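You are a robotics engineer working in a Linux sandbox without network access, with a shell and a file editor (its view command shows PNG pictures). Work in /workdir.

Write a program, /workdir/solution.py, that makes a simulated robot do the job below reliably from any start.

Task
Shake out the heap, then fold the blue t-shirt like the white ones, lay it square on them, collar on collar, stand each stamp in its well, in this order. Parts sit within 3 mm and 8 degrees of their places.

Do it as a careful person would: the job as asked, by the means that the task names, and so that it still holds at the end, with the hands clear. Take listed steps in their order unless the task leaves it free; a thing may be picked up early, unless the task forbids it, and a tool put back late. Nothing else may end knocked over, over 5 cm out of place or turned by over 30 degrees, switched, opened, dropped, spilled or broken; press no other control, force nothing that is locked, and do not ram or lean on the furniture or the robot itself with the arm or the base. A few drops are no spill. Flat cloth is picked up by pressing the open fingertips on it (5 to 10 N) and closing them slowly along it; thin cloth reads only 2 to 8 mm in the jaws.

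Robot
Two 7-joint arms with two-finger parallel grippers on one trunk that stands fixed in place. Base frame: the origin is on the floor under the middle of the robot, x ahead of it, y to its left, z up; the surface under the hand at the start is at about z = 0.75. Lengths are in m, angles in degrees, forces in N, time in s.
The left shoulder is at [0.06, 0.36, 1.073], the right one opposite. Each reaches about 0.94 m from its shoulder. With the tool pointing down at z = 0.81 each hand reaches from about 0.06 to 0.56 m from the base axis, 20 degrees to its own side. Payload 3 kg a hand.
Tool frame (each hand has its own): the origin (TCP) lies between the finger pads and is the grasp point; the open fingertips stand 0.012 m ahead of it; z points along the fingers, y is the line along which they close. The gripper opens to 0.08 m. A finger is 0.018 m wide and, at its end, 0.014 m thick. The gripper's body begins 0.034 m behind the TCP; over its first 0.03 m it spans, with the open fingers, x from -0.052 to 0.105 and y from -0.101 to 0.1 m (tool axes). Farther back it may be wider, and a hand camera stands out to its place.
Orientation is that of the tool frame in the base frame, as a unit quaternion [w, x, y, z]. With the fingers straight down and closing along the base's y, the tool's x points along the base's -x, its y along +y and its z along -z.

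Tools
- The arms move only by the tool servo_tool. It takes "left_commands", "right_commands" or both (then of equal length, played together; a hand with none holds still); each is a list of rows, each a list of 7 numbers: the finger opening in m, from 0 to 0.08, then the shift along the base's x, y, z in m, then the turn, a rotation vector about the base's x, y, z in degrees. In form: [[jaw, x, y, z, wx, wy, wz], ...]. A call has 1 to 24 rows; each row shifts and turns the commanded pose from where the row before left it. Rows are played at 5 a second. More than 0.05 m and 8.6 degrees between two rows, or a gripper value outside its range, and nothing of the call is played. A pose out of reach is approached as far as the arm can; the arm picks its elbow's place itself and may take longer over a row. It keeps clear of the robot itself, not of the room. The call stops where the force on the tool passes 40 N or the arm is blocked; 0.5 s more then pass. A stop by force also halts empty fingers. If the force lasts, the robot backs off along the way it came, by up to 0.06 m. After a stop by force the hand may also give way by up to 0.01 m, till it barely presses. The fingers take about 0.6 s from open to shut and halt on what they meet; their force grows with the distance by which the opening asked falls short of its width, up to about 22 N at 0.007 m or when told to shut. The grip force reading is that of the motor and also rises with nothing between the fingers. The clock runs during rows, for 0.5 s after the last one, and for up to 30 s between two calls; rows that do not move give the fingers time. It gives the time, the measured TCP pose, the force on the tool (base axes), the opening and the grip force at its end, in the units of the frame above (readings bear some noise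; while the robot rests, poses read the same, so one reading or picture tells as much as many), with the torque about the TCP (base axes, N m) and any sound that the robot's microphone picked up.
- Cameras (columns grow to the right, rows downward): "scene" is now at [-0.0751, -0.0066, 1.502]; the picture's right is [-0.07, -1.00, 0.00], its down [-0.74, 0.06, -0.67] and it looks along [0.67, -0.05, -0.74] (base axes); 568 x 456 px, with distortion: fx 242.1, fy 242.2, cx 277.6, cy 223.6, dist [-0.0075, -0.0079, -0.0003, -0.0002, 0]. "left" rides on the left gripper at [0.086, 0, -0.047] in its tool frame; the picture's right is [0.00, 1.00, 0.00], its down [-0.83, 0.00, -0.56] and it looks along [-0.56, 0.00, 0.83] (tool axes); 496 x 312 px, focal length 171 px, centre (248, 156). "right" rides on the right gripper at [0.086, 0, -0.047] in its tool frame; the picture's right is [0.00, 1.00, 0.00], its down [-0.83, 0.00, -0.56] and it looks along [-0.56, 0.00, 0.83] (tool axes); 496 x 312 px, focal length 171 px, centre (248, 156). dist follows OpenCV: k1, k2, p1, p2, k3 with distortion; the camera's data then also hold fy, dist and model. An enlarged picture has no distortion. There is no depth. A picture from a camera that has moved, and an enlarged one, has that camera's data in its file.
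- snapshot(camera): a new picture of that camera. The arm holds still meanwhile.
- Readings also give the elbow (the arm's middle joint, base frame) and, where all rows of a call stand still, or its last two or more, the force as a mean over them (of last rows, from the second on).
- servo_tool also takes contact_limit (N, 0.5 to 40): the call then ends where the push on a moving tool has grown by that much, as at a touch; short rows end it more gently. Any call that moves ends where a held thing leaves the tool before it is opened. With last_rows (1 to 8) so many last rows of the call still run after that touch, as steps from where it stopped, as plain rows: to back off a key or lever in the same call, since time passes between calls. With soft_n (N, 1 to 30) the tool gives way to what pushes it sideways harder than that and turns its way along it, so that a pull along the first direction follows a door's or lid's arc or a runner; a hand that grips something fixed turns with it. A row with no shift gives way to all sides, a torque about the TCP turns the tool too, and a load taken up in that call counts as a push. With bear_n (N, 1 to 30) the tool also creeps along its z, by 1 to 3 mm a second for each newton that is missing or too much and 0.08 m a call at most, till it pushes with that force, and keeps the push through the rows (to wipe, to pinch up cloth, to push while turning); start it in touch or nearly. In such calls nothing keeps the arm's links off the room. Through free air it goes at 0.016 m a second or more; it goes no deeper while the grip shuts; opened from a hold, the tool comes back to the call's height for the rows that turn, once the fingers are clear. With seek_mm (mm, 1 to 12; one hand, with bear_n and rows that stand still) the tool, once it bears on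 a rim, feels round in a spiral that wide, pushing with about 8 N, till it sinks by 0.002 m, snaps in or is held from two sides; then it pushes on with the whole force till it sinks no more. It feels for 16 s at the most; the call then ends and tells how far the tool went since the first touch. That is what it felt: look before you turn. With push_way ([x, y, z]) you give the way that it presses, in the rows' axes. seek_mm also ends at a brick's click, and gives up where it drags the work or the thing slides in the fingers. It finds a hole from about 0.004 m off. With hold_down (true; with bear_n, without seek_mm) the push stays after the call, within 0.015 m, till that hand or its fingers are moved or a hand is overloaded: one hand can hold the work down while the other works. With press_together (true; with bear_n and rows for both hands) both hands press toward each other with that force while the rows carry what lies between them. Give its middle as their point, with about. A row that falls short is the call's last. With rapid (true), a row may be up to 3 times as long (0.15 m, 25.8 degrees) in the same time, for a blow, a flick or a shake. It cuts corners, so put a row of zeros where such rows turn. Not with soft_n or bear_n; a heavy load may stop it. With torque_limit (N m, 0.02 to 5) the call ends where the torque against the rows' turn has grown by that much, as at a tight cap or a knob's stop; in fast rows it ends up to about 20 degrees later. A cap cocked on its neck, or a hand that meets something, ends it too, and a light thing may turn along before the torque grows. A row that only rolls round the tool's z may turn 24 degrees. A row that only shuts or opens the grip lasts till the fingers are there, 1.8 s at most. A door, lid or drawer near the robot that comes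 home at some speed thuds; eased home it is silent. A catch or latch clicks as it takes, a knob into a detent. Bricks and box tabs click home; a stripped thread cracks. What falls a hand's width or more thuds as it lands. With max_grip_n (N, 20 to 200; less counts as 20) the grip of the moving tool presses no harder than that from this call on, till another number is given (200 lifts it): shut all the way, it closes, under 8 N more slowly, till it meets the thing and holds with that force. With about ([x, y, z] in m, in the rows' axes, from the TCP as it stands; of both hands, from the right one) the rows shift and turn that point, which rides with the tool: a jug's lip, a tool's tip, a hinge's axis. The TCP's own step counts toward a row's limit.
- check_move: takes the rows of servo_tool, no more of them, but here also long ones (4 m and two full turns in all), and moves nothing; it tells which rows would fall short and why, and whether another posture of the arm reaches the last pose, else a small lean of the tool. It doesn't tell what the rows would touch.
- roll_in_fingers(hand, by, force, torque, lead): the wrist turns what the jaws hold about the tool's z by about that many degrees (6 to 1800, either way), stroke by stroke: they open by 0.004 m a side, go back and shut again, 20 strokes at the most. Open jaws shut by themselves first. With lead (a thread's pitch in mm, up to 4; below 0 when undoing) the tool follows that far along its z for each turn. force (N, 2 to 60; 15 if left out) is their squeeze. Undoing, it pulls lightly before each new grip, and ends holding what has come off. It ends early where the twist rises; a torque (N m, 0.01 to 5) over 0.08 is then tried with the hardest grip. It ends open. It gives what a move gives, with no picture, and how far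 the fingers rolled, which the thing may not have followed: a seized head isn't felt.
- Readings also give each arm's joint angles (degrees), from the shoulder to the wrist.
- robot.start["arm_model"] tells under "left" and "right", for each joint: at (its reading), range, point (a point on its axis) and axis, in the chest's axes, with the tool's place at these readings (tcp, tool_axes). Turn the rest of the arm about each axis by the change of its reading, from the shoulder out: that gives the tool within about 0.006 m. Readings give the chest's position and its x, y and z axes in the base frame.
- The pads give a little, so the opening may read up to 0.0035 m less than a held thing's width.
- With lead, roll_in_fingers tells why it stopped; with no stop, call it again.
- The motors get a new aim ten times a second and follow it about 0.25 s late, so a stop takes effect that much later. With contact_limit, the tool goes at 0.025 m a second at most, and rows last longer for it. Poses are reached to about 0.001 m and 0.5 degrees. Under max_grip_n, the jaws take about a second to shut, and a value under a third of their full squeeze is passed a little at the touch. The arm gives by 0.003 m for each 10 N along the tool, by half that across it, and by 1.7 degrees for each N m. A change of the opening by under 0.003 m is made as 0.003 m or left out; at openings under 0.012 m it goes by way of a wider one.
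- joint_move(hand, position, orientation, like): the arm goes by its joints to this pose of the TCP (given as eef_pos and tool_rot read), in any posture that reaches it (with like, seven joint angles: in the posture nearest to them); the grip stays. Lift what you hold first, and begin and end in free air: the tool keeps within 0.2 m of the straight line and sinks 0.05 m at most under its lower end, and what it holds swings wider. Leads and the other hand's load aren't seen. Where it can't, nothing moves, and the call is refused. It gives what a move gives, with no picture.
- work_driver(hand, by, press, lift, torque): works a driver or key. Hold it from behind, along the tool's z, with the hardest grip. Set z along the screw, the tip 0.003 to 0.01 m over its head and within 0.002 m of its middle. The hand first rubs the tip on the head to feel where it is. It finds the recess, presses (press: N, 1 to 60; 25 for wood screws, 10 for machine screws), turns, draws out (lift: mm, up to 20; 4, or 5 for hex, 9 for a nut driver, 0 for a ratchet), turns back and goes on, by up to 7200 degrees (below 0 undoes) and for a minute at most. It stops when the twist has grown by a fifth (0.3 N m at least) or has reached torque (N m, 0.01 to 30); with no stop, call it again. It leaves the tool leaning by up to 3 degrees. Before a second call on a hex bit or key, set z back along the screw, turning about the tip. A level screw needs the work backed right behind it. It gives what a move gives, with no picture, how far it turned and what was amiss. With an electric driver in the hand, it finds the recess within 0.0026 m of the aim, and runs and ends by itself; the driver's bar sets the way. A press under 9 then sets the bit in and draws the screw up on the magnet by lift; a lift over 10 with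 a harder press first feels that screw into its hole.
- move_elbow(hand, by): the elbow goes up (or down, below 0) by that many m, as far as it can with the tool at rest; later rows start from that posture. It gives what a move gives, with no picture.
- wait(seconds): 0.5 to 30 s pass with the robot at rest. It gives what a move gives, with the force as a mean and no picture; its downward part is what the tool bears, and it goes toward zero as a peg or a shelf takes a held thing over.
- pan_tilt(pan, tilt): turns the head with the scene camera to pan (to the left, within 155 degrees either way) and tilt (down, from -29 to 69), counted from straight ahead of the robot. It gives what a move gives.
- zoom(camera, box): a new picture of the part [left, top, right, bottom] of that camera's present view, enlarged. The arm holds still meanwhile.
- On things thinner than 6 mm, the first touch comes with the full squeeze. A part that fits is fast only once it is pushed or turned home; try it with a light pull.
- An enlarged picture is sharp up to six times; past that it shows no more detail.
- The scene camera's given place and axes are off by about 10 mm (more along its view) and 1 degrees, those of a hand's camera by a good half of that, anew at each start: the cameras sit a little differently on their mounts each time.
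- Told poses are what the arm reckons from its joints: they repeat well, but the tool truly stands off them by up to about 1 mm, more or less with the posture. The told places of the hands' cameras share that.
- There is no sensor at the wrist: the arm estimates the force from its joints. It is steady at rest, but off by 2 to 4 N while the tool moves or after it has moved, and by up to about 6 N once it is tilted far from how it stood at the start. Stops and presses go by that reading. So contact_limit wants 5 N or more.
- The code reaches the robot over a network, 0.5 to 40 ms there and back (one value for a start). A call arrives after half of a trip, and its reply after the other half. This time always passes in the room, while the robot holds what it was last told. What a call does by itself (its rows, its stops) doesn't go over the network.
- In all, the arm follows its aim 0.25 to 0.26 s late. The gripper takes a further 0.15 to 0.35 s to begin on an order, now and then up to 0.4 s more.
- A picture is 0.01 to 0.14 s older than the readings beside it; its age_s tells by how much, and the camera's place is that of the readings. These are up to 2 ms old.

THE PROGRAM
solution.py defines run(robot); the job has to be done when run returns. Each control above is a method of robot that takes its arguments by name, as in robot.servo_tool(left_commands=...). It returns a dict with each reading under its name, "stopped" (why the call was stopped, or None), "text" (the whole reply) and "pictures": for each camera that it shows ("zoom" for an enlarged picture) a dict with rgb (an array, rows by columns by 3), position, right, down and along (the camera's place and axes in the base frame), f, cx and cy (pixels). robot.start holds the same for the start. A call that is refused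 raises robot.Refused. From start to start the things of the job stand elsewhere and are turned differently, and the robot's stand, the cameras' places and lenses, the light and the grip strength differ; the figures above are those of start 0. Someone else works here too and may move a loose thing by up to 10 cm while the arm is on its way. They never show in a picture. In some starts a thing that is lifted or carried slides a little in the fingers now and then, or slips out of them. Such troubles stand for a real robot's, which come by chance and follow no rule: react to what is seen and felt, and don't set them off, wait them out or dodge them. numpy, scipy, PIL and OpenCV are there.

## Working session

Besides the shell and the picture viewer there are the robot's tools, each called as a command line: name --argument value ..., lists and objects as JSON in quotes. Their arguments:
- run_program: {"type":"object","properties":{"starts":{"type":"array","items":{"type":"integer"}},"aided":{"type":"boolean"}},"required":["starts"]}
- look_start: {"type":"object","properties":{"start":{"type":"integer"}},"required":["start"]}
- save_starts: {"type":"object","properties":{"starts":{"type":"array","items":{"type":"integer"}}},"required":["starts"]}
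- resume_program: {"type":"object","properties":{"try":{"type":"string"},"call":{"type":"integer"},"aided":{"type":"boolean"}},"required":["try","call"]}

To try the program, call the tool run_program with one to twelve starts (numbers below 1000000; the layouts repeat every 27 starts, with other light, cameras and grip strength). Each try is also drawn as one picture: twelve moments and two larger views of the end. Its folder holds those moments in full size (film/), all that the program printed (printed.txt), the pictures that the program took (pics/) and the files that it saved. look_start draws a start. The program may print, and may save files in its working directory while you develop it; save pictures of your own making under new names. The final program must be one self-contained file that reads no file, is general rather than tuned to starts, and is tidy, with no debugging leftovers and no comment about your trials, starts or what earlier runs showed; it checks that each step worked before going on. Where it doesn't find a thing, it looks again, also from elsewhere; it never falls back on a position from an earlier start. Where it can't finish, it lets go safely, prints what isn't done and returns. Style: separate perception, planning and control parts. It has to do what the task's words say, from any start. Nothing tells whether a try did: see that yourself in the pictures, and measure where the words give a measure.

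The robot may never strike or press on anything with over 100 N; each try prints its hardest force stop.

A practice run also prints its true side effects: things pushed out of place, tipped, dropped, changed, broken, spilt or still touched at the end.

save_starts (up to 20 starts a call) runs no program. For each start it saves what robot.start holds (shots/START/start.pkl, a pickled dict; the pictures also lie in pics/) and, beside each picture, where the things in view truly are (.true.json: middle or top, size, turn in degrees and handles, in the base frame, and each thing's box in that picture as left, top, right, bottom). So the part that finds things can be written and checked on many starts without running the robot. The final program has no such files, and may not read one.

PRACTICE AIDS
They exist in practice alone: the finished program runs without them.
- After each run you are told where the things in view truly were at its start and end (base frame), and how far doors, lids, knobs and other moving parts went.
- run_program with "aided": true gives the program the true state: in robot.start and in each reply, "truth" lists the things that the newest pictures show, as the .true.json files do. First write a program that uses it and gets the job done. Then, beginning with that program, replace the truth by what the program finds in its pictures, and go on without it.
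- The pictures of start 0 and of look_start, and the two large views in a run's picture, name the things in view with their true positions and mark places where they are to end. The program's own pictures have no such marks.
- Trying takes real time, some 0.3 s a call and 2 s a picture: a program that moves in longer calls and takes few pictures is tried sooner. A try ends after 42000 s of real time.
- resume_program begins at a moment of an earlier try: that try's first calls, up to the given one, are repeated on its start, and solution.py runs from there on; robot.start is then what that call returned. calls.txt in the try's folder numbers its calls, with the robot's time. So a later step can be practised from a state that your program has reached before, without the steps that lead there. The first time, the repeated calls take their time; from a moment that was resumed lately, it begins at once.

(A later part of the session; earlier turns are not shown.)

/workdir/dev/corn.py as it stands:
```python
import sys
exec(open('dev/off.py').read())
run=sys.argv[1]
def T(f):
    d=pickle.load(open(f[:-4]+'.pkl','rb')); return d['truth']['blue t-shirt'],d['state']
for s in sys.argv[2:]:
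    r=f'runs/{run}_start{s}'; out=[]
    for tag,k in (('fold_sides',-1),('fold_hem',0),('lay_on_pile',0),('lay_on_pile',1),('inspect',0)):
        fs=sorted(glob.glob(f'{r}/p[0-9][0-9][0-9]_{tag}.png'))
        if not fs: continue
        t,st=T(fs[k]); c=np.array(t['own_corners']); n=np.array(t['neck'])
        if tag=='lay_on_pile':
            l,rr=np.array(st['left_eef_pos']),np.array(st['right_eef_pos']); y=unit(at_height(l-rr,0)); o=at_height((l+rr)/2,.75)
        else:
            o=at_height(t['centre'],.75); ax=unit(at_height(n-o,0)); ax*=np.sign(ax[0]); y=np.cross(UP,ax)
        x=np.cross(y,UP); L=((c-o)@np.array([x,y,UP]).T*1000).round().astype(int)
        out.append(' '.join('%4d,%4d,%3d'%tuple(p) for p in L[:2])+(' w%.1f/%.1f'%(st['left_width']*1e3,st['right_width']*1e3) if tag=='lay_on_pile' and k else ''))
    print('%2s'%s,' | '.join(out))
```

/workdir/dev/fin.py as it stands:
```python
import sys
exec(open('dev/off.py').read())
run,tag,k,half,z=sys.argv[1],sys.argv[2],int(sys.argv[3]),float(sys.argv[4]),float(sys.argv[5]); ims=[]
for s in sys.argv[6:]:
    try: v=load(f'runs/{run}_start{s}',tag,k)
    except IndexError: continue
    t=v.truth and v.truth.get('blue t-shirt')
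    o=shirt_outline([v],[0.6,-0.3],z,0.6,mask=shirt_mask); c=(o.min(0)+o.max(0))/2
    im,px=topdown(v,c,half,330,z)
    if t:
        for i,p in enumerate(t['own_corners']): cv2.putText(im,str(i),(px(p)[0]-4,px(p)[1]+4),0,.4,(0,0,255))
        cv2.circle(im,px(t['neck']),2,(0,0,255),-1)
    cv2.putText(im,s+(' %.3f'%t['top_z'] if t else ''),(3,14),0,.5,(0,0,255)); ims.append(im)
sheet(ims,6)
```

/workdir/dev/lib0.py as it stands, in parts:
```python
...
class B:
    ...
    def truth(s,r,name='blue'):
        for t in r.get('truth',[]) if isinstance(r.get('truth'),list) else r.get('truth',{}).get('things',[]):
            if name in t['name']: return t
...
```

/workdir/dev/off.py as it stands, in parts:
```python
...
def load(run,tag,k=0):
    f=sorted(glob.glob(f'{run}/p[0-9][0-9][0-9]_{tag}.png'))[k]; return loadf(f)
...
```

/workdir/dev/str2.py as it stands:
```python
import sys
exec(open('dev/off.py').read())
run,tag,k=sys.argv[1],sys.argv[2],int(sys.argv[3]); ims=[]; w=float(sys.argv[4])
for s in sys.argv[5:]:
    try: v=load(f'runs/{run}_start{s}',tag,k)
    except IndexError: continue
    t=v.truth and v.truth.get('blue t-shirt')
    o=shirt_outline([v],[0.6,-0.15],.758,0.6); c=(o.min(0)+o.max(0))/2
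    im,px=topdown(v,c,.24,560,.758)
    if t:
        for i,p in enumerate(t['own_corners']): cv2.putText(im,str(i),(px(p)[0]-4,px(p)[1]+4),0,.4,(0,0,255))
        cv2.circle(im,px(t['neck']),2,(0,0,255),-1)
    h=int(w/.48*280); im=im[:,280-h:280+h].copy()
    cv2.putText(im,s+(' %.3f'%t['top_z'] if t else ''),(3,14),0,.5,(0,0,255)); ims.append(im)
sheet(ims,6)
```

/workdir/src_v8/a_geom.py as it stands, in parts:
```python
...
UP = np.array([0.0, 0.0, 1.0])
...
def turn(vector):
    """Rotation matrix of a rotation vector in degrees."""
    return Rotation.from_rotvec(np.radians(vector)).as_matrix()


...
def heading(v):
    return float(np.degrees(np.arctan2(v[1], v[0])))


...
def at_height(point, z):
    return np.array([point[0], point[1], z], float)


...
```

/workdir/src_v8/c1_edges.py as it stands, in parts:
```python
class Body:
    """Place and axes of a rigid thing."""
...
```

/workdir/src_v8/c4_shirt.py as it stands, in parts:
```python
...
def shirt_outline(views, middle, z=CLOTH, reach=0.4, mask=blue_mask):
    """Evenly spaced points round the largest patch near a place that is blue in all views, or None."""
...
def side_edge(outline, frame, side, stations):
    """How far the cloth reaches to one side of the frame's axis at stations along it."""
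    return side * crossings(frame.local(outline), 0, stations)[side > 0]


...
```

View /workdir/v/a.png

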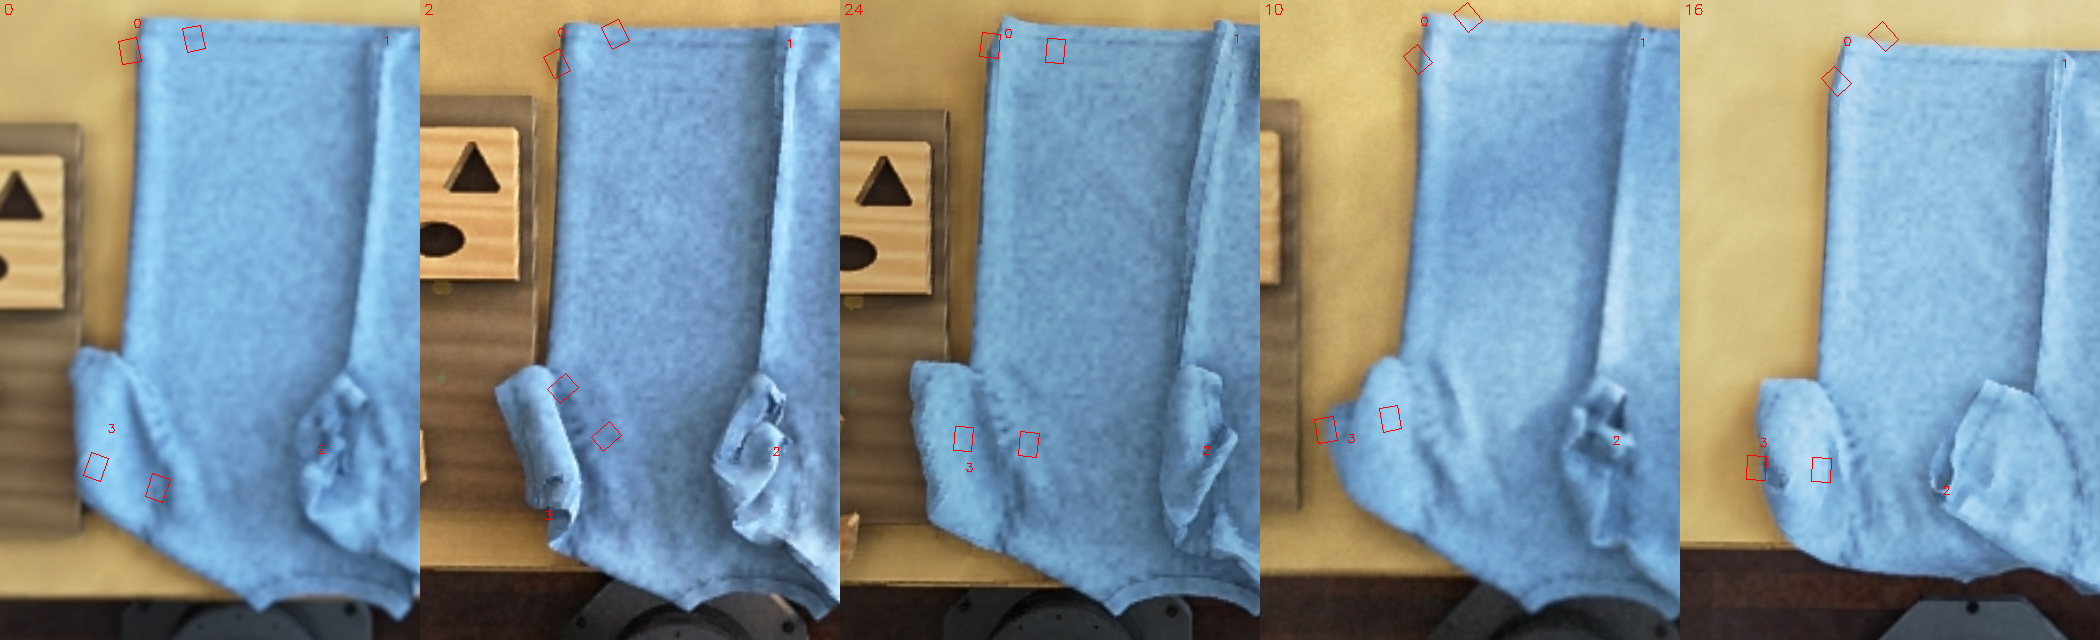

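```bash
cd /workdir && cat src/c4_shirt.py | sed -n '1,12p;95,150p'; cat > dev/str4.py <<'E'
import sys
exec(open('dev/off.py').read())
run=sys.argv[1]
mm=lambda a:' '.join('%4d'%x for x in np.round(np.ravel(a)*1000))
for s in sys.argv[2:]:
    r=f'runs/{run}_start{s}'
    try: V=[load(r,'lay_open',-1),load(r,'fold_sides',0),load(r,'fold_sides',-1)]
    except IndexError: continue
    T=[v.truth['blue t-shirt'] for v in V]; N=[np.array(t['neck']) for t in T]; C=[np.array(t['own_corners']) for t in T]
    O=[shirt_outline([v],[0.6,-0.15],.756,0.6) for v in V]
    half=np.linalg.norm(C[0][0]-C[0][1])/2
    hem=C[1][0]-[0,half,0]; F=Body(at_height(hem,.755),turn(heading(N[1]-hem)*UP)); xs=np.array([.02,.2,.3,.36])
    e1=side_edge(O[1],F,1,xs)
    F2=Body(at_height(hem,.755),turn(heading(N[2]-hem)*UP)); sh=side_edge(O[2],F2,1,xs[:1])[0]-e1[0]; hem2=hem-[0,sh,0]; F2=Body(at_height(hem2,.755),turn(heading(N[2]-hem2)*UP))
    print('%2s'%s,'half',mm(half),'skew',mm(N[0][1]-C[0][:2,1].mean()),'dneck',mm((N[1]-N[0])[:2]),'dc0',mm((C[1][0]-C[0][0])[:2]),'R',mm(e1),'| dneck',mm((N[2]-N[1])[:2]),'dhem',mm(-sh),'R',mm(side_edge(O[2],F2,1,xs)),'L',mm(side_edge(O[2],F2,-1,xs)))
E
python dev/str4.py 021 0 2 5 14 15 16 9 10 20 21 24 25
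```

```text
CLOTH = TABLE + 0.005
SHIRT_SIDE = np.array([[0.0, 0.16], [0.275, 0.152], [0.25, 0.2], [0.33, 0.236], [0.39, 0.16], [0.425, 0.06]])
SHIRT = np.vstack([SHIRT_SIDE, [[0.41, 0.0]], SHIRT_SIDE[::-1] * [1, -1]])
HANGING_DIAGONAL = np.array([(0.25, 0), (0.085, 0.58), (0.115, 0.66), (0.105, 1), (0, 0.94), (-0.19, 0.75), (-0.25, 0)])
HANGING_TOP = 0.09
ON_PILE = PILE_TOP + 0.015
STEP = 0.002


def level_grid(middle, reach, step):
    steps = np.arange(-reach, reach, step)
    return middle + np.stack(np.broadcast_arrays(steps[None], steps[:, None], 0), axis=-1)
    marked = sample((marked & (view.hsv[..., 1] > 0.25)).astype(np.float32), view.pixels(spots)) > 0.5
    LOG("    print", (marked & ndimage.binary_closing(blue, iterations=12)).sum())  #D
    return (marked & ndimage.binary_closing(blue, iterations=12)).sum() * STEP ** 2 > 0.0006


def crossings(local, axis, stations):
    """The least and the greatest value of an outline's other coordinate at stations along one axis."""
    distance = np.abs(local[:, axis, None] - stations)
    other = np.where(distance < distance.min(axis=0) + STEP, local[:, 1 - axis, None], np.nan)
    return np.nanmin(other, axis=0), np.nanmax(other, axis=0)


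def fit_panel(outline, frame, length, edges):
    """The frame at the near end of cloth whose sides run straight for a length.

    edges tells for one side (1: left, -1: right) or both how far from the frame's axis it lies at a station."""
    for _ in range(3):
        local = frame.local(outline)
        stations = np.linspace(0.04, length, 25)
        seen = dict(zip((-1, 1), crossings(local, 0, local[:, 0].min() + stations)))
        axis = np.mean([seen[side] - side * edge(stations) for side, edge in edges.items()], axis=0)
        slope, middle = theilslopes(axis, stations, method="joint")[:2]
        end = np.median(crossings(local, 1, np.linspace(seen[-1][0] + 0.02, seen[1][0] - 0.02, 15))[0])
        frame = Body(frame.world([end, middle, 0]), turn(heading([1, slope]) * UP) @ frame.R)
    return frame


def side_edge(outline, frame, side, stations):
    """How far the cloth reaches to one side of the frame's axis at stations along it."""
    return side * crossings(frame.local(outline), 0, stations)[side > 0]


def find_hem(outline):
    """The points at which the left and the right corner of a hem that lies away from the robot are pinched, or None."""
    far = outline[:, 0] > outline[:, 0].max() - 0.14
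    left, right = (outline[np.argmax(np.where(far, outline @ [1, side, 0], -np.inf))] for side in (1, -1))
    if 0.27 < np.linalg.norm(left - right) < 0.35 and np.abs(depth_inside(outline, np.linspace(left, right))).max() < 0.02:
        axes = turn((heading(left - right) - 90) * UP)
        return {"left": left - axes @ [0.015, 0.013, 0], "right": right - axes @ [0.015, -0.013, 0]}
    return None


def outline_area(outline):
    return cv2.contourArea(np.float32(outline[:, :2]))


def overhangs(outline, pile):
    """How far the cloth reaches over the pile's near and right edge (first row) and its far and left edge."""
    local = pile.local(outline)[:, :2]
    return np.array([-local.min(axis=0), local.max(axis=0)]) - [PILE_LENGTH / 2, PILE_WIDTH / 2]


def stacking_miss(outline, pile):
    """By how much the folded shirt differs from the pile in its edges or its size."""
    over = overhangs(outline, pile)
    return max(np.abs(over).max(), np.abs(over.sum(axis=0)).max(), -depth_inside(outline, pile_outline(pile)[:4]).min() - 0.02)
 0 half  158 skew    3 dneck    3   -2 dc0    5  -12 R   90   86   83   80 | dneck    2   14 dhem   12 R   89   91   85   82 L   80   92   86   84
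 2 half  159 skew    0 dneck    3   -2 dc0    9  -15 R   83   79   73   70 | dneck    4   15 dhem    8 R   83   87   79   73 L   68   92   87   84
 5 half  144 skew    8 dneck    3   -3 dc0    6   -2 R  108   97   89   86 | dneck    3    9 dhem    9 R  108   99   93   87 L   33   67   71   77
14 half  155 skew    5 dneck    2   -4 dc0    6  -13 R   87   82   78   80 | dneck   -3    3 dhem    9 R   86   87   84   84 L   71   74   69   63
15 half  155 skew    8 dneck    4   -1 dc0    9  -11 R   88   83   79   77 | dneck    0    9 dhem   16 R   87   83   78   77 L   74   78   77   88
16 half  151 skew    4 dneck    3   -4 dc0    3  -15 R   70   75   76   77 | dneck   -2   10 dhem    5 R   69   81   80   81 L   91   83   77   70
 9 half  157 skew    2 dneck    5    1 dc0    7  -12 R   79   79   73   72 | dneck    0    0 dhem   11 R   78   79   75   73 L   83   82   84   85
10 half  158 skew   14 dneck    2   -1 dc0    6  -12 R   74   71   69   70 | dneck    3    5 dhem    5 R   73   76   74   74 L   71   84   84   86
20 half  161 skew    5 dneck    2   -3 dc0    4  -13 R   78   79   77   77 | dneck    1    6 dhem    7 R   78   83   80   81 L   69   76   73   70
21 half  155 skew    8 dneck    3    0 dc0    7  -16 R   66   71   70   71 | dneck    5    7 dhem   11 R   66   73   74   74 L   96   92   87   88
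24 half  141 skew    0 dneck    4   -6 dc0    6  -11 R   82   75   68   68 | dneck    1   24 dhem   15 R   81   76   70   69 L   81   97   99  101
25 half  157 skew   15 dneck    3   -4 dc0    5  -16 R   75   82   81   82 | dneck    5   10 dhem   12 R   74   84   82   83 L   84   85   77   74
```

```bash
cd /workdir
cat src/d1_reach.py; sed -n '/^class Pose/,$p' src/a_geom.py
```

```text
TRAVEL_HEIGHT = TABLE + 0.11
HAND_BALLS = np.array([[0, y, -0.067, 0.034] for y in (-0.072, -0.036, 0, 0.036, 0.072)]
                      + [[0.086, 0, -0.052, 0.026], [0.055, 0, -0.07, 0.022], [0, 0, -0.012, 0.024]]
                      + [[0, 0, z, 0.048] for z in (-0.125, -0.18, -0.245)])
ARM_BALLS = np.array([[s, 0, 0.055] for s in (0, 0.25, 0.5, 0.75, 1)] + [[s, 0.085, 0.045] for s in (0, 0.2, 0.4)])


def other_hand(hand):
    return HANDS[hand == "left"]


def arm_joints(hand, pose):
    """Elbow (held high) and wrist of an arm in this pose, and the level direction toward its inner side."""
    shoulder, pointing = SHOULDER[hand], pose.R[..., 2]
    flange = pose.p - 0.207 * pointing
    side = unit(np.cross(UP, flange - shoulder))
    wrist = flange + 0.088 * unit(np.cross(side, pointing))
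    span = np.linalg.norm(wrist - shoulder, axis=-1, keepdims=True)
    line = (wrist - shoulder) / span
    along = np.clip((0.3266 ** 2 - 0.3928 ** 2 + span ** 2) / (2 * span), -0.326, 0.326)
    elbow = shoulder + along * line + np.sqrt(0.3266 ** 2 - along ** 2) * unit(UP - line * line[..., 2:])
    return elbow, wrist, -SIDE[hand] * side


def balls_at(middles, radii):
    return np.concatenate([middles, np.broadcast_to(radii, middles.shape[:-1])[..., None]], axis=-1)


def tool_balls(pose, balls):
    return balls_at(pose.p[..., None, :] + balls[:, :3] @ pose.R.swapaxes(-1, -2), balls[:, 3])


def arm_balls(hand, pose):
    """Balls (x, y, z, radius) that cover hand and forearm, and the reach that the arm has to spare."""
    elbow, wrist, inward = (point[..., None, :] for point in arm_joints(hand, pose))
    forearm = balls_at(wrist + (elbow - wrist) * ARM_BALLS[:, :1] + inward * ARM_BALLS[:, 1:2], ARM_BALLS[:, 2])
    return (np.concatenate([tool_balls(pose, HAND_BALLS), forearm], axis=-2),
            0.715 - np.linalg.norm(wrist[..., 0, :] - SHOULDER[hand], axis=-1))


def ball_gap(balls, others):
    """The smallest gap between each set of balls and one set of others."""
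    gaps = (cdist(balls.reshape(-1, 4)[:, :3], others[:, :3]) - others[:, 3]).min(axis=1)
    return (gaps.reshape(balls.shape[:-1]) - balls[..., 3]).min(axis=-1)


def wrist_middle(hand, point):
    """The hand's heading at which its wrist is halfway between the stops."""
    line = point - SHOULDER[hand]
    return np.degrees(np.arctan2(line[..., 1], line[..., 0])) + 135 * SIDE[hand]


def wrist_room(hand, pose):
    """Degrees that the wrist can still roll before its stop."""
    return 164 - abs(pose.az - wrist_middle(hand, pose.p))


def pose_cost(hand, pose, obstacles=None):
    """How awkward a pose is: near the end of the reach or of the wrist's roll, tilted, or close to obstacles."""
    balls, spare = arm_balls(hand, pose)
    cost = ((pose.lean / 40) ** 2 + (pose.roll / 20) ** 2 + np.maximum(0, 10 - wrist_room(hand, pose)) / 12
            + np.maximum(0, 0.015 - spare) * 200 + np.maximum(0, spare - 0.44) * 30)
    if obstacles is not None:
        fingers = np.array([[0, s * (pose.jaw / 2 + 0.008), z, 0.012] for s in (-1, 1) for z in (0.002, -0.015)])
        cost += np.maximum(0, 0.006 - ball_gap(np.concatenate([balls, tool_balls(pose, fingers)], axis=-2), obstacles)) * 500
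    return cost


def viewing_poses(hand, point, height, side, wish, firmness, obstacles):
    """Poses, best first, from which the hand's camera sees a point clear of the fingers, side degrees off its middle."""
    options = []
    for az, lean in product(np.round(wish.az / 15) * 15 + np.arange(-360, 361, 15), (12, 0, -8, 24, 36)):
        R = Pose(point, az, lean).R
        sight = R @ CAMERA_AXES @ [np.tan(np.radians(side)), -0.3, 1.0]
        pose = Pose(point + sight * height / sight[2] - R @ CAMERA_IN_TOOL, az, lean)
        if wrist_room(hand, pose) > -5:
            unwished = abs(lean - wish.lean) / 30 + abs(az - wish.az) / 150
            options.append((pose_cost(hand, pose, obstacles) + firmness * unwished, pose))
    return [pose for _, pose in sorted(options, key=lambda option: option[0])]


def sample_legs(start, legs):
    """The hands' poses, row by row, along legs."""
    hands = [hand for hand in HANDS if any(hand in leg for leg in legs)]
    now, path = dict(start), []
    for leg in legs:
        step, count = leg.get("step", 0.048), leg.get("rows", 1)
        spin = leg.get("spin", 8.0 if step <= 0.05 else 15.0)
        for hand in hands:
            a, b = now[hand], leg.get(hand, now[hand])
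            angle = np.hypot(b.az - a.az, b.lean - a.lean) + abs(b.roll - a.roll)
            count = int(max(count, np.ceil(np.linalg.norm(b.p - a.p) / step - 1e-6), np.ceil(angle / spin)))
        path += [{hand: now[hand].toward(leg.get(hand, now[hand]), (i + 1) / count) for hand in hands}
                 for i in range(count)]
        now.update(path[-1])
    return path


def gap_along(start, legs):
    """The smallest gap between the arms along legs."""
    path = sample_legs(start, [{**leg, "step": 0.06, "spin": 20} for leg in legs])
    return min(ball_gap(*[arm_balls(hand, {**start, **poses}[hand])[0] for hand in HANDS]) for poses in path)


def travel_ways(start, goals):
    """Ways up, across and down to the goals, together or in turn; those that keep the arms well apart come first."""
    def high(pose):
        return pose.but(z=max(pose.p[2], TRAVEL_HEIGHT))

    rise = {hand: high(start[hand]) for hand in goals if start[hand].p[2] < TRAVEL_HEIGHT - 0.015}
    across = {hand: high(goal) for hand, goal in goals.items()}
    down = {hand: goal for hand, goal in goals.items() if goal.p[2] < TRAVEL_HEIGHT}
    ways = [[across]]
    if len(goals) == 2:
        ways += [[{hand: across[hand]} for hand in order] for order in permutations(HANDS)]
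        ways.sort(key=lambda way: -min(0.09, round(gap_along({**start, **rise}, way), 3)))
    return [[{**leg, "step": 0.035 if leg is down else 0.09} for leg in [rise, *way, down] if leg] for way in ways]


def travel_legs(start, goals):
    return travel_ways(start, goals)[0]


def parking_pose(hand, present):
    """A pose out of the way of the other arm and of the scene camera, far enough out that the upper arm leans forward."""
    if hand == "left":
        return Pose([0.63, 0.66, 1.08], np.clip(present.az, 5, 200))
    return Pose([0.67, -0.6, 1.06], np.clip(present.az, -200, -20))
class Pose:
    """A hand's pose: az is the heading of its camera's side, lean raises that side, roll tips it sideways.

    With arrays in its fields it stands for many poses at once."""

    def __init__(self, p, az, lean=0.0, roll=0.0, jaw=0.08):
        self.p, self.az, self.lean, self.roll, self.jaw = np.array(p, float), az, lean, roll, jaw

    @property
    def R(self):
        angles = np.stack(np.broadcast_arrays(self.az, self.roll, -self.lean), axis=-1)
        axes = Rotation.from_euler("ZXY", angles.reshape(-1, 3), degrees=True).as_matrix() * [1, -1, -1]
        return axes.reshape(angles.shape + (3,))

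    def but(self, z=None, by=(0, 0, 0), **changes):
        pose = Pose(**{**vars(self), **changes})
        pose.p += by
        if z is not None:
            pose.p[2] = z
        return pose

    def toward(self, other, s):
        mix = lambda a, b: a + (b - a) * s
        return Pose(mix(self.p, other.p), mix(self.az, other.az), mix(self.lean, other.lean),
                    mix(self.roll, other.roll), other.jaw)

    def fitted(self, p, R):
        """The pose at p with orientation R, its heading counted on from this one's."""
        az, roll, lean = Rotation.from_matrix(R * [1, -1, -1]).as_euler("ZXY", degrees=True)
        return Pose(p, self.az + wrap(az - self.az), -lean, roll, self.jaw)
```

```bash
cd /workdir && sed -n 1,178p src/e1_arms.py
```

```text
class Trouble(Exception):
    """A step did not go as planned."""


class Arms:
    """Moves the hands along legs. A leg is a dict with the hands' goal poses and, if wanted,
    step (m a row), spin (degrees a row) and rows (the least number of rows)."""

    def __init__(self, robot):
        self.robot, self.state = robot, dict(robot.start)
        self.pose = {}
        for hand in HANDS:
            tool = self.tool(hand)
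            self.pose[hand] = Pose(tool.p, wrist_middle(hand, tool.p), jaw=min(0.08, self.width(hand))).fitted(tool.p, tool.R)

    def tool(self, hand):
        w, x, y, z = self.state[hand + "_tool_rot"]
        return Body(self.state[hand + "_eef_pos"], Rotation.from_quat([x, y, z, w]).as_matrix())

    def width(self, hand):
        return self.state[hand + "_width"]

    def force(self, hand):
        return np.array(self.state[hand + "_wrist_force"])

    def call(self, name, **arguments):
        try:
            reply = getattr(self.robot, name)(**arguments)
        except self.robot.Refused as refusal:
            raise Trouble(f"the robot refused {name}: {refusal}") from refusal
        self.state.update({key: value for key, value in reply.items() if key != "pictures"})
        return reply

    def commands(self, path):
        rows, before = {hand + "_commands": [] for hand in path[0]}, dict(self.pose)
        for poses in path:
            for hand, pose in poses.items():
                step = (pose.jaw, *(pose.p - before[hand].p), *turn_vector(pose.R @ before[hand].R.T))
                rows[hand + "_commands"].append([float(value) for value in step])
            before.update(poses)
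        return rows

    def can(self, *legs):
        """Whether the robot expects to follow these legs in full."""
        path = sample_legs(self.pose, [{**leg, "step": 0.5, "spin": 60, "rows": 1} for leg in legs])
        try:
            text = self.call("check_move", **self.commands(path[:24]))["text"]
        except Trouble:
            return False
        if "would fall short" in text: LOG("   check:", text[:200])  #D
        return "would fall short" not in text

    def miss(self, poses):
        """How far the hands are from poses; a degree counts as 2.8 mm."""
        return max(max(np.linalg.norm(self.tool(hand).p - pose.p), 0.0028 * np.linalg.norm(turn_vector(self.tool(hand).R @ pose.R.T)))
                   for hand, pose in poses.items())

    def attempt(self, *legs, **options):
        """Plays the legs, going on where a row falls a little short; False if the robot was stopped or missed the end."""
        path = sample_legs(self.pose, legs)
        while path:
            part, path = path[:24], path[24:]
            rows = self.commands(part)
            table = np.concatenate(list(rows.values()))
            if np.linalg.norm(table[:, 1:4], axis=1).max() > 0.0499 or np.linalg.norm(table[:, 4:], axis=1).max() > 8.55:
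                rows["rapid"] = True
            stopped = self.call("servo_tool", **rows, **options)["stopped"]
            self.pose.update(part[-1])
            if stopped or self.miss(part[-1]) > 0.014:
                row = np.argmin([self.miss(poses) for poses in part])
                LOG("   !!", row, len(part), round(self.miss(part[row]), 3), str(stopped)[:80], TEXT(self.state)[:150], STATE(self))  #D
                self.pose.update({hand: pose.fitted(self.tool(hand).p, self.tool(hand).R) for hand, pose in part[row].items()})
                if stopped or row == len(part) - 1 or self.miss(part[row]) > 0.03:
                    return False
                path = part[row + 1:] + path
        return True

    def run(self, *legs, **options):
        if not self.attempt(*legs, **options):
            raise Trouble("a hand could not follow its path")

    def way_to(self, goals):
        """Legs through free air to the goals, if possible such that the robot expects to follow them."""
        ways = travel_ways(self.pose, goals)
        return next((way for way in ways if len(ways) == 1 or self.can(*way)), ways[0])

    def travel(self, still=0, **goals):
        self.run(*self.way_to(goals), *[goals] * still)

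    def settle(self, hand, goal):
        """Brings the measured pose to the goal more closely than one move does."""
        for _ in range(2):
            tool, aim = self.tool(hand), self.pose[hand]
            miss, twist = goal.p - tool.p, goal.R @ tool.R.T
            if np.linalg.norm(miss * [1, 1, 0.3]) > 0.0005 or np.linalg.norm(turn_vector(twist)) > 0.7:
                self.run({hand: aim.fitted(aim.p + miss, twist @ aim.R), "rows": 2})

    def lift_elbow(self, hand):
        sag = arm_joints(hand, self.pose[hand])[0][2] - self.state[hand + "_elbow"][2]
        if sag > 0.04:
            self.call("move_elbow", hand=hand, by=float(sag))
            LOG("   elbow", hand, round(sag, 3), STATE(self))  #D

    def unwind(self, hand):
        """Turns an upper arm back that has wound up toward its stops; the hand must be in free air."""
        joints, pose = self.state[hand + "_joint angles"], self.pose[hand]
        if abs(joints[2]) > 50:
            elbow, wrist = (point - SHOULDER[hand] for point in arm_joints(hand, pose)[:2])
            like = [-SIDE[hand] * heading(wrist), heading([elbow[2], elbow[:2] @ unit(wrist[:2])]) - 14.6, 0, joints[3], 0, *joints[5:]]
            with suppress(Trouble):
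                self.call("joint_move", hand=hand, position=pose.p.tolist(), like=[float(angle) for angle in like],
                          orientation=np.roll(Rotation.from_matrix(pose.R).as_quat(), 1).tolist())
            LOG("   unwind", hand, np.round(joints), np.round(self.state[hand + "_joint angles"]), round(self.miss({hand: pose}), 4))  #D

    def let_go(self):
        """Puts down whatever the hands hold, opens them and raises them."""
        for hand in HANDS:
            pose = self.pose[hand]
            if pose.jaw < 0.002 and pose.p[2] > TABLE + 0.07 and self.width(hand) > 0.001:
                self.attempt({hand: pose.but(z=TABLE + 0.12 if pose.p[2] > TABLE + 0.12 else None)})
                self.attempt({hand: self.pose[hand].but(z=TABLE + 0.04)}, contact_limit=6)
        for hand in HANDS:
            opened = self.pose[hand].but(jaw=max(self.pose[hand].jaw, 0.04))
            self.attempt({hand: opened}, {hand: opened.but(z=max(opened.p[2], TRAVEL_HEIGHT))})

    @contextmanager
    def recovering(self):
        """Frees the hands after a step that went wrong, so that it can be tried again."""
        try:
            yield
        except Trouble as trouble:
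            LOG("TROUBLE", trouble)  #D
            self.let_go()

    def park(self, *hands):
        goals = {hand: parking_pose(hand, self.pose[hand]) for hand in hands}
        if goals := {hand: goal for hand, goal in goals.items() if np.linalg.norm(goal.p - self.pose[hand].p) > 0.01}:
            self.travel(**goals)
            for hand in goals:
                self.unwind(hand)
                self.lift_elbow(hand)


class Eyes:
    """Takes enlarged pictures of places, with the cameras' measured mounts."""

    def __init__(self, arms):
        self.arms = arms
        self.mounts = {camera: np.zeros(6) for camera in (*HANDS, "scene")}
        self.whole = {camera: View(arms.call("snapshot", camera=camera)["pictures"][camera], camera)
                      for camera in self.mounts}
        self.in_tool = {hand: relative(arms.tool(hand), Body(*self.whole[hand].told)) for hand in HANDS}

    def see(self, camera, point, size):
        """A view of the given size in metres around a point, from where the camera is."""
        whole = self.whole[camera]
        if camera in HANDS:
            place = combined(self.arms.tool(camera), self.in_tool[camera])
            whole.told = (place.p, place.R)
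        whole.remount(self.mounts[camera])
        full = np.array(whole.rgb.shape[1::-1])
        half = full * np.clip(size * whole.scale(point) / full[1], 1 / 6, 1) / 2
        middle = np.clip(whole.pixels(point), half, full - half)
        box = [int(round(value)) for value in (*(middle - half), *(middle + half))]
        picture = self.arms.call("zoom", camera=camera, box=box)["pictures"]["zoom"]
        KEEP(self, camera, picture)  #D
        return View(picture, camera, self.mounts[camera])

    def look(self, hand, point, size, height, side=0.0, az=None, lean=12.0):
        """Brings a hand's camera over a point and takes a view of it."""
        arms, other = self.arms, other_hand(hand)
        wish = Pose(point, arms.pose[hand].az if az is None else az, lean)
        other_arm = arm_balls(other, arms.pose[other])[0] + [0, 0, 0, 0.05]
        for pose in viewing_poses(hand, point, height, side, wish, 1 if az is None else 3, other_arm)[:30:3]:
            if arms.can(*travel_legs(arms.pose, {hand: pose})):
                arms.travel(still=1, **{hand: pose})
                return self.see(hand, point, size)
        raise Trouble("no view from the hand's camera can be reached")
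```

```bash
cd /workdir && cat dev/k1.py; cat dev/layouts.py | head -30; sed -n '/def obstacles/,/^    def /p' src/e2_survey.py; cat dev/b4.py; cat src/f_main.py
```

```text
exec(open('dev/off.py').read()); sys.path.insert(0,'dev'); from layouts import layout; import time
class Trouble(Exception): pass
share_out=lambda g,*a:plan_grips(g,permutations(HANDS,len(g)),*a)
plan_push=lambda *a,f=plan_push:f(*a)[0]
for s in map(int,sys.argv[1:] or range(27)):
    b,h,p,sh=layout(s); o=np.array(b['centre'][:2])-[0.576,0.126]
    if not p: continue
    edge=0.372+o[0]; board=np.array([0.421,0.031])+o; pile=Body(at_height(p['centre'],PILE_TOP),turn(wrap(p['yaw']+90)*UP)); holder=Body(at_height(h['centre'],HOLDER_TOP),np.eye(3))
    obs=np.vstack([holder_balls(holder),balls_at(pile_outline(pile)-0.015*UP,0.015)])
    pl=folding_place(edge,board,obs); T=outline_points(np.c_[SHIRT,np.zeros(13)],0.002)[0]; now={k:parking_pose(k,Pose([0,0,0],0)) for k in HANDS}; C=[]
    LOG=lambda *a:(C.append(a[1]),a[1]>8 and print('   ',a[1:]))
    t1=time.time()
    for side in (1,-1): share_out(side_grips(pl.world(T),pl,side,edge,board,obs),now,obs)
    T[:,1]=T[:,1].clip(-0.09,0.09); share_out(hem_grips(pl.world(T),pl),now,obs)
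    T[:,0]=np.maximum(T[:,0],0.208); out=pl.world(T); pk=Body(pl.world([0.208,0,0]),pl.R); t0=time.time()
    P=plan_push(pile,1,12,lambda q:stacking_cost(q,out,edge)); dt=time.time()-t0
    def after(pile,P,side): 
        a=Body(P[0].p+0.025*side*pile.R[:,1],P[0].R); return combined(tool_body(P[-1]),relative(a,pile))
    new=after(pile,P,1); plan=stacking_plan(out,pk,new); B={k:[arm_balls(k,q) for q in plan[k]] for k in HANDS}
    Q=plan_push(new,-1,45,lambda q:np.hypot(np.linalg.norm(q.p-pile.p)/0.02,turn_vector(q.R@pile.R.T)[2]/10)); back=after(new,Q,-1)
    print(s,'over %.3f dy %.3f'%(edge-pl.p[0]+0.425,board[1]-pl.p[1]),np.array(C),'push',(new.p-pile.p)[:2].round(2),round(heading(pile.R[:,0])),round(heading(new.R[:,0])),'c%.1f'%stacking_cost(new,out,edge),'spare %.3f gap %.3f'%(min(x[1] for x in B['left']),min(ball_gap(x[0],y[0]) for x,y in zip(*B.values()))),'roll',[int(q.lean) for q in plan['left']][4::2],'wr',round(min(wrist_room('left',q) for q in plan['left'])),round(min(wrist_room('right',q) for q in P+Q)),'back %.3f %.0f'%(np.linalg.norm(back.p-pile.p),heading(back.R[:,0])))
print(dt,t0-t1)
import json,glob,pickle
def truths(s):
    T=[]
    for c in('scene','right','left'):
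        try: T+=json.load(open(f'/workdir/shots/{s}/pics/000_{c}.true.json'))['things']
        except Exception: pass
    return T
def layout(s):
    T=truths(s)+(truths(s+27) if s+27<40 else [])
    for f in sorted(glob.glob(f'/workdir/runs/00[59]_start{s}/p01*.pkl'))[:3]: T+=list(pickle.load(open(f,'rb'))['truth'].values())
    g=lambda n:[t for t in T if t['name']==n]
    return g('stamp board')[0],g('stamp holder')[0],max(g('folded white t-shirt'),key=lambda t:t['centre'][2],default=None),g('blue t-shirt')[0]
    def obstacles(self, but=None):
        pile = np.c_[pile_outline(self.pile) - 0.015 * UP, np.full(len(pile_outline(self.pile)), 0.015)]
        return np.vstack([stamp_balls(stamp for colour, stamp in self.stamps.items() if colour != but),
                          holder_balls(self.holder), pile])
def run(robot):
    try:
        arms=Arms(robot); eyes=Eyes(arms); table=Table(arms,eyes); table.survey(); LOG('CLEARED')
        _call=Arms.call
        def call(self,name,**k):
            r=_call(self,name,**k); CLOCK[0]=self.state['time_s']; return r
        Arms.call=call
        S=Stacking(table); Q=lambda t:LOG(t,*[np.round(arms.state[h+'_joint angles'][:3]).astype(int) for h in HANDS])
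        place=folding_place(table.edge,table.board,table.obstacles()); T=outline_points(np.c_[SHIRT,np.zeros(13)],0.004)[0]
        def view(p,size):
            arms.park('left'); eyes.look('right',p,size,0.92*size,az=0,lean=24); arms.unwind('right'); Q('view')
        def air(plan,dz):
            arms.travel(**{h:q[0].but(by=dz*UP) for h,q in plan.items()}); Q('grip'); S.follow({h:[p.but(z=max(p.p[2],TABLE+dz)) for p in q] for h,q in plan.items()})
        for side in (1,-1):
            view(place.world([.19,0,0]),.56); g=side_grips(place.world(T),place,side,table.edge,table.board,table.obstacles())
            air(plan_grips(g,permutations(HANDS),arms.pose,table.obstacles())[1],0.1); T[:,1]=np.minimum(T[:,1]*side,0.085)*side
        view(place.world([.19,0,0]),.56); air(plan_grips(hem_grips(place.world(T),place),[HANDS],arms.pose,table.obstacles())[1],0.11)
        view(place.world([.3,0,0]),.4); T[:,0]=np.maximum(T[:,0],0.215); o=place.world(T); S.fetch_pile(o)
        a,b=stacking_plan(o,Body(place.world([.215,0,0]),place.R),0.22,table.pile); air(a,0.11); Q('hang'); LOG(S.follow(b)); Q('laid'); S.release(*HANDS)
        view(table.pile.p,.38); S.push_pile(-1,45,lambda pile:np.hypot(np.linalg.norm(pile.p-S.home.p)/0.02,turn_vector(pile.R@S.home.R.T)[2]/10)); table.find_pile(); S.return_pile(); LOG('home',S.home.p.round(3),round(heading(S.home.R[:,0])))
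    except Exception: LOG(traceback.format_exc()[-700:])
def fold_shirt(table):
    """Shakes out, folds and stacks the shirt, anew if it comes out untidy."""
    unfolding, folding, stacking = Unfolding(table), Folding(table), Stacking(table)
    for _ in range(3):
        open_shirt = unfolding.lay_open()
        try:
            if stacking.stack(*folding.fold_hem(*folding.fold_sides(*open_shirt))) < 0.028:
                return
        except Trouble as trouble:
            LOG("TROUBLE", trouble)  #D
            unfolding.free_hands()
            stacking.return_pile()
    raise Trouble("the blue shirt does not lie neatly on the pile")


def run(robot):
    arms = Arms(robot)
    try:
        table = Table(arms, Eyes(arms))
        table.survey()
    except Trouble as trouble:
        print(f"Not done: the whole job ({trouble}).")
        return
    stamps = StampWork(table)
    for job, steps in (("folding and stacking the shirt", (stamps.clear_the_way, lambda: fold_shirt(table))),
                       ("standing the stamps in their wells", (stamps.seat_all,))):
        try:
            for step in steps:
                step()
        except Trouble as trouble:
            print(f"Not done: {job} ({trouble}).")
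            arms.let_go()
    with suppress(Trouble):
        arms.park(*HANDS)
```

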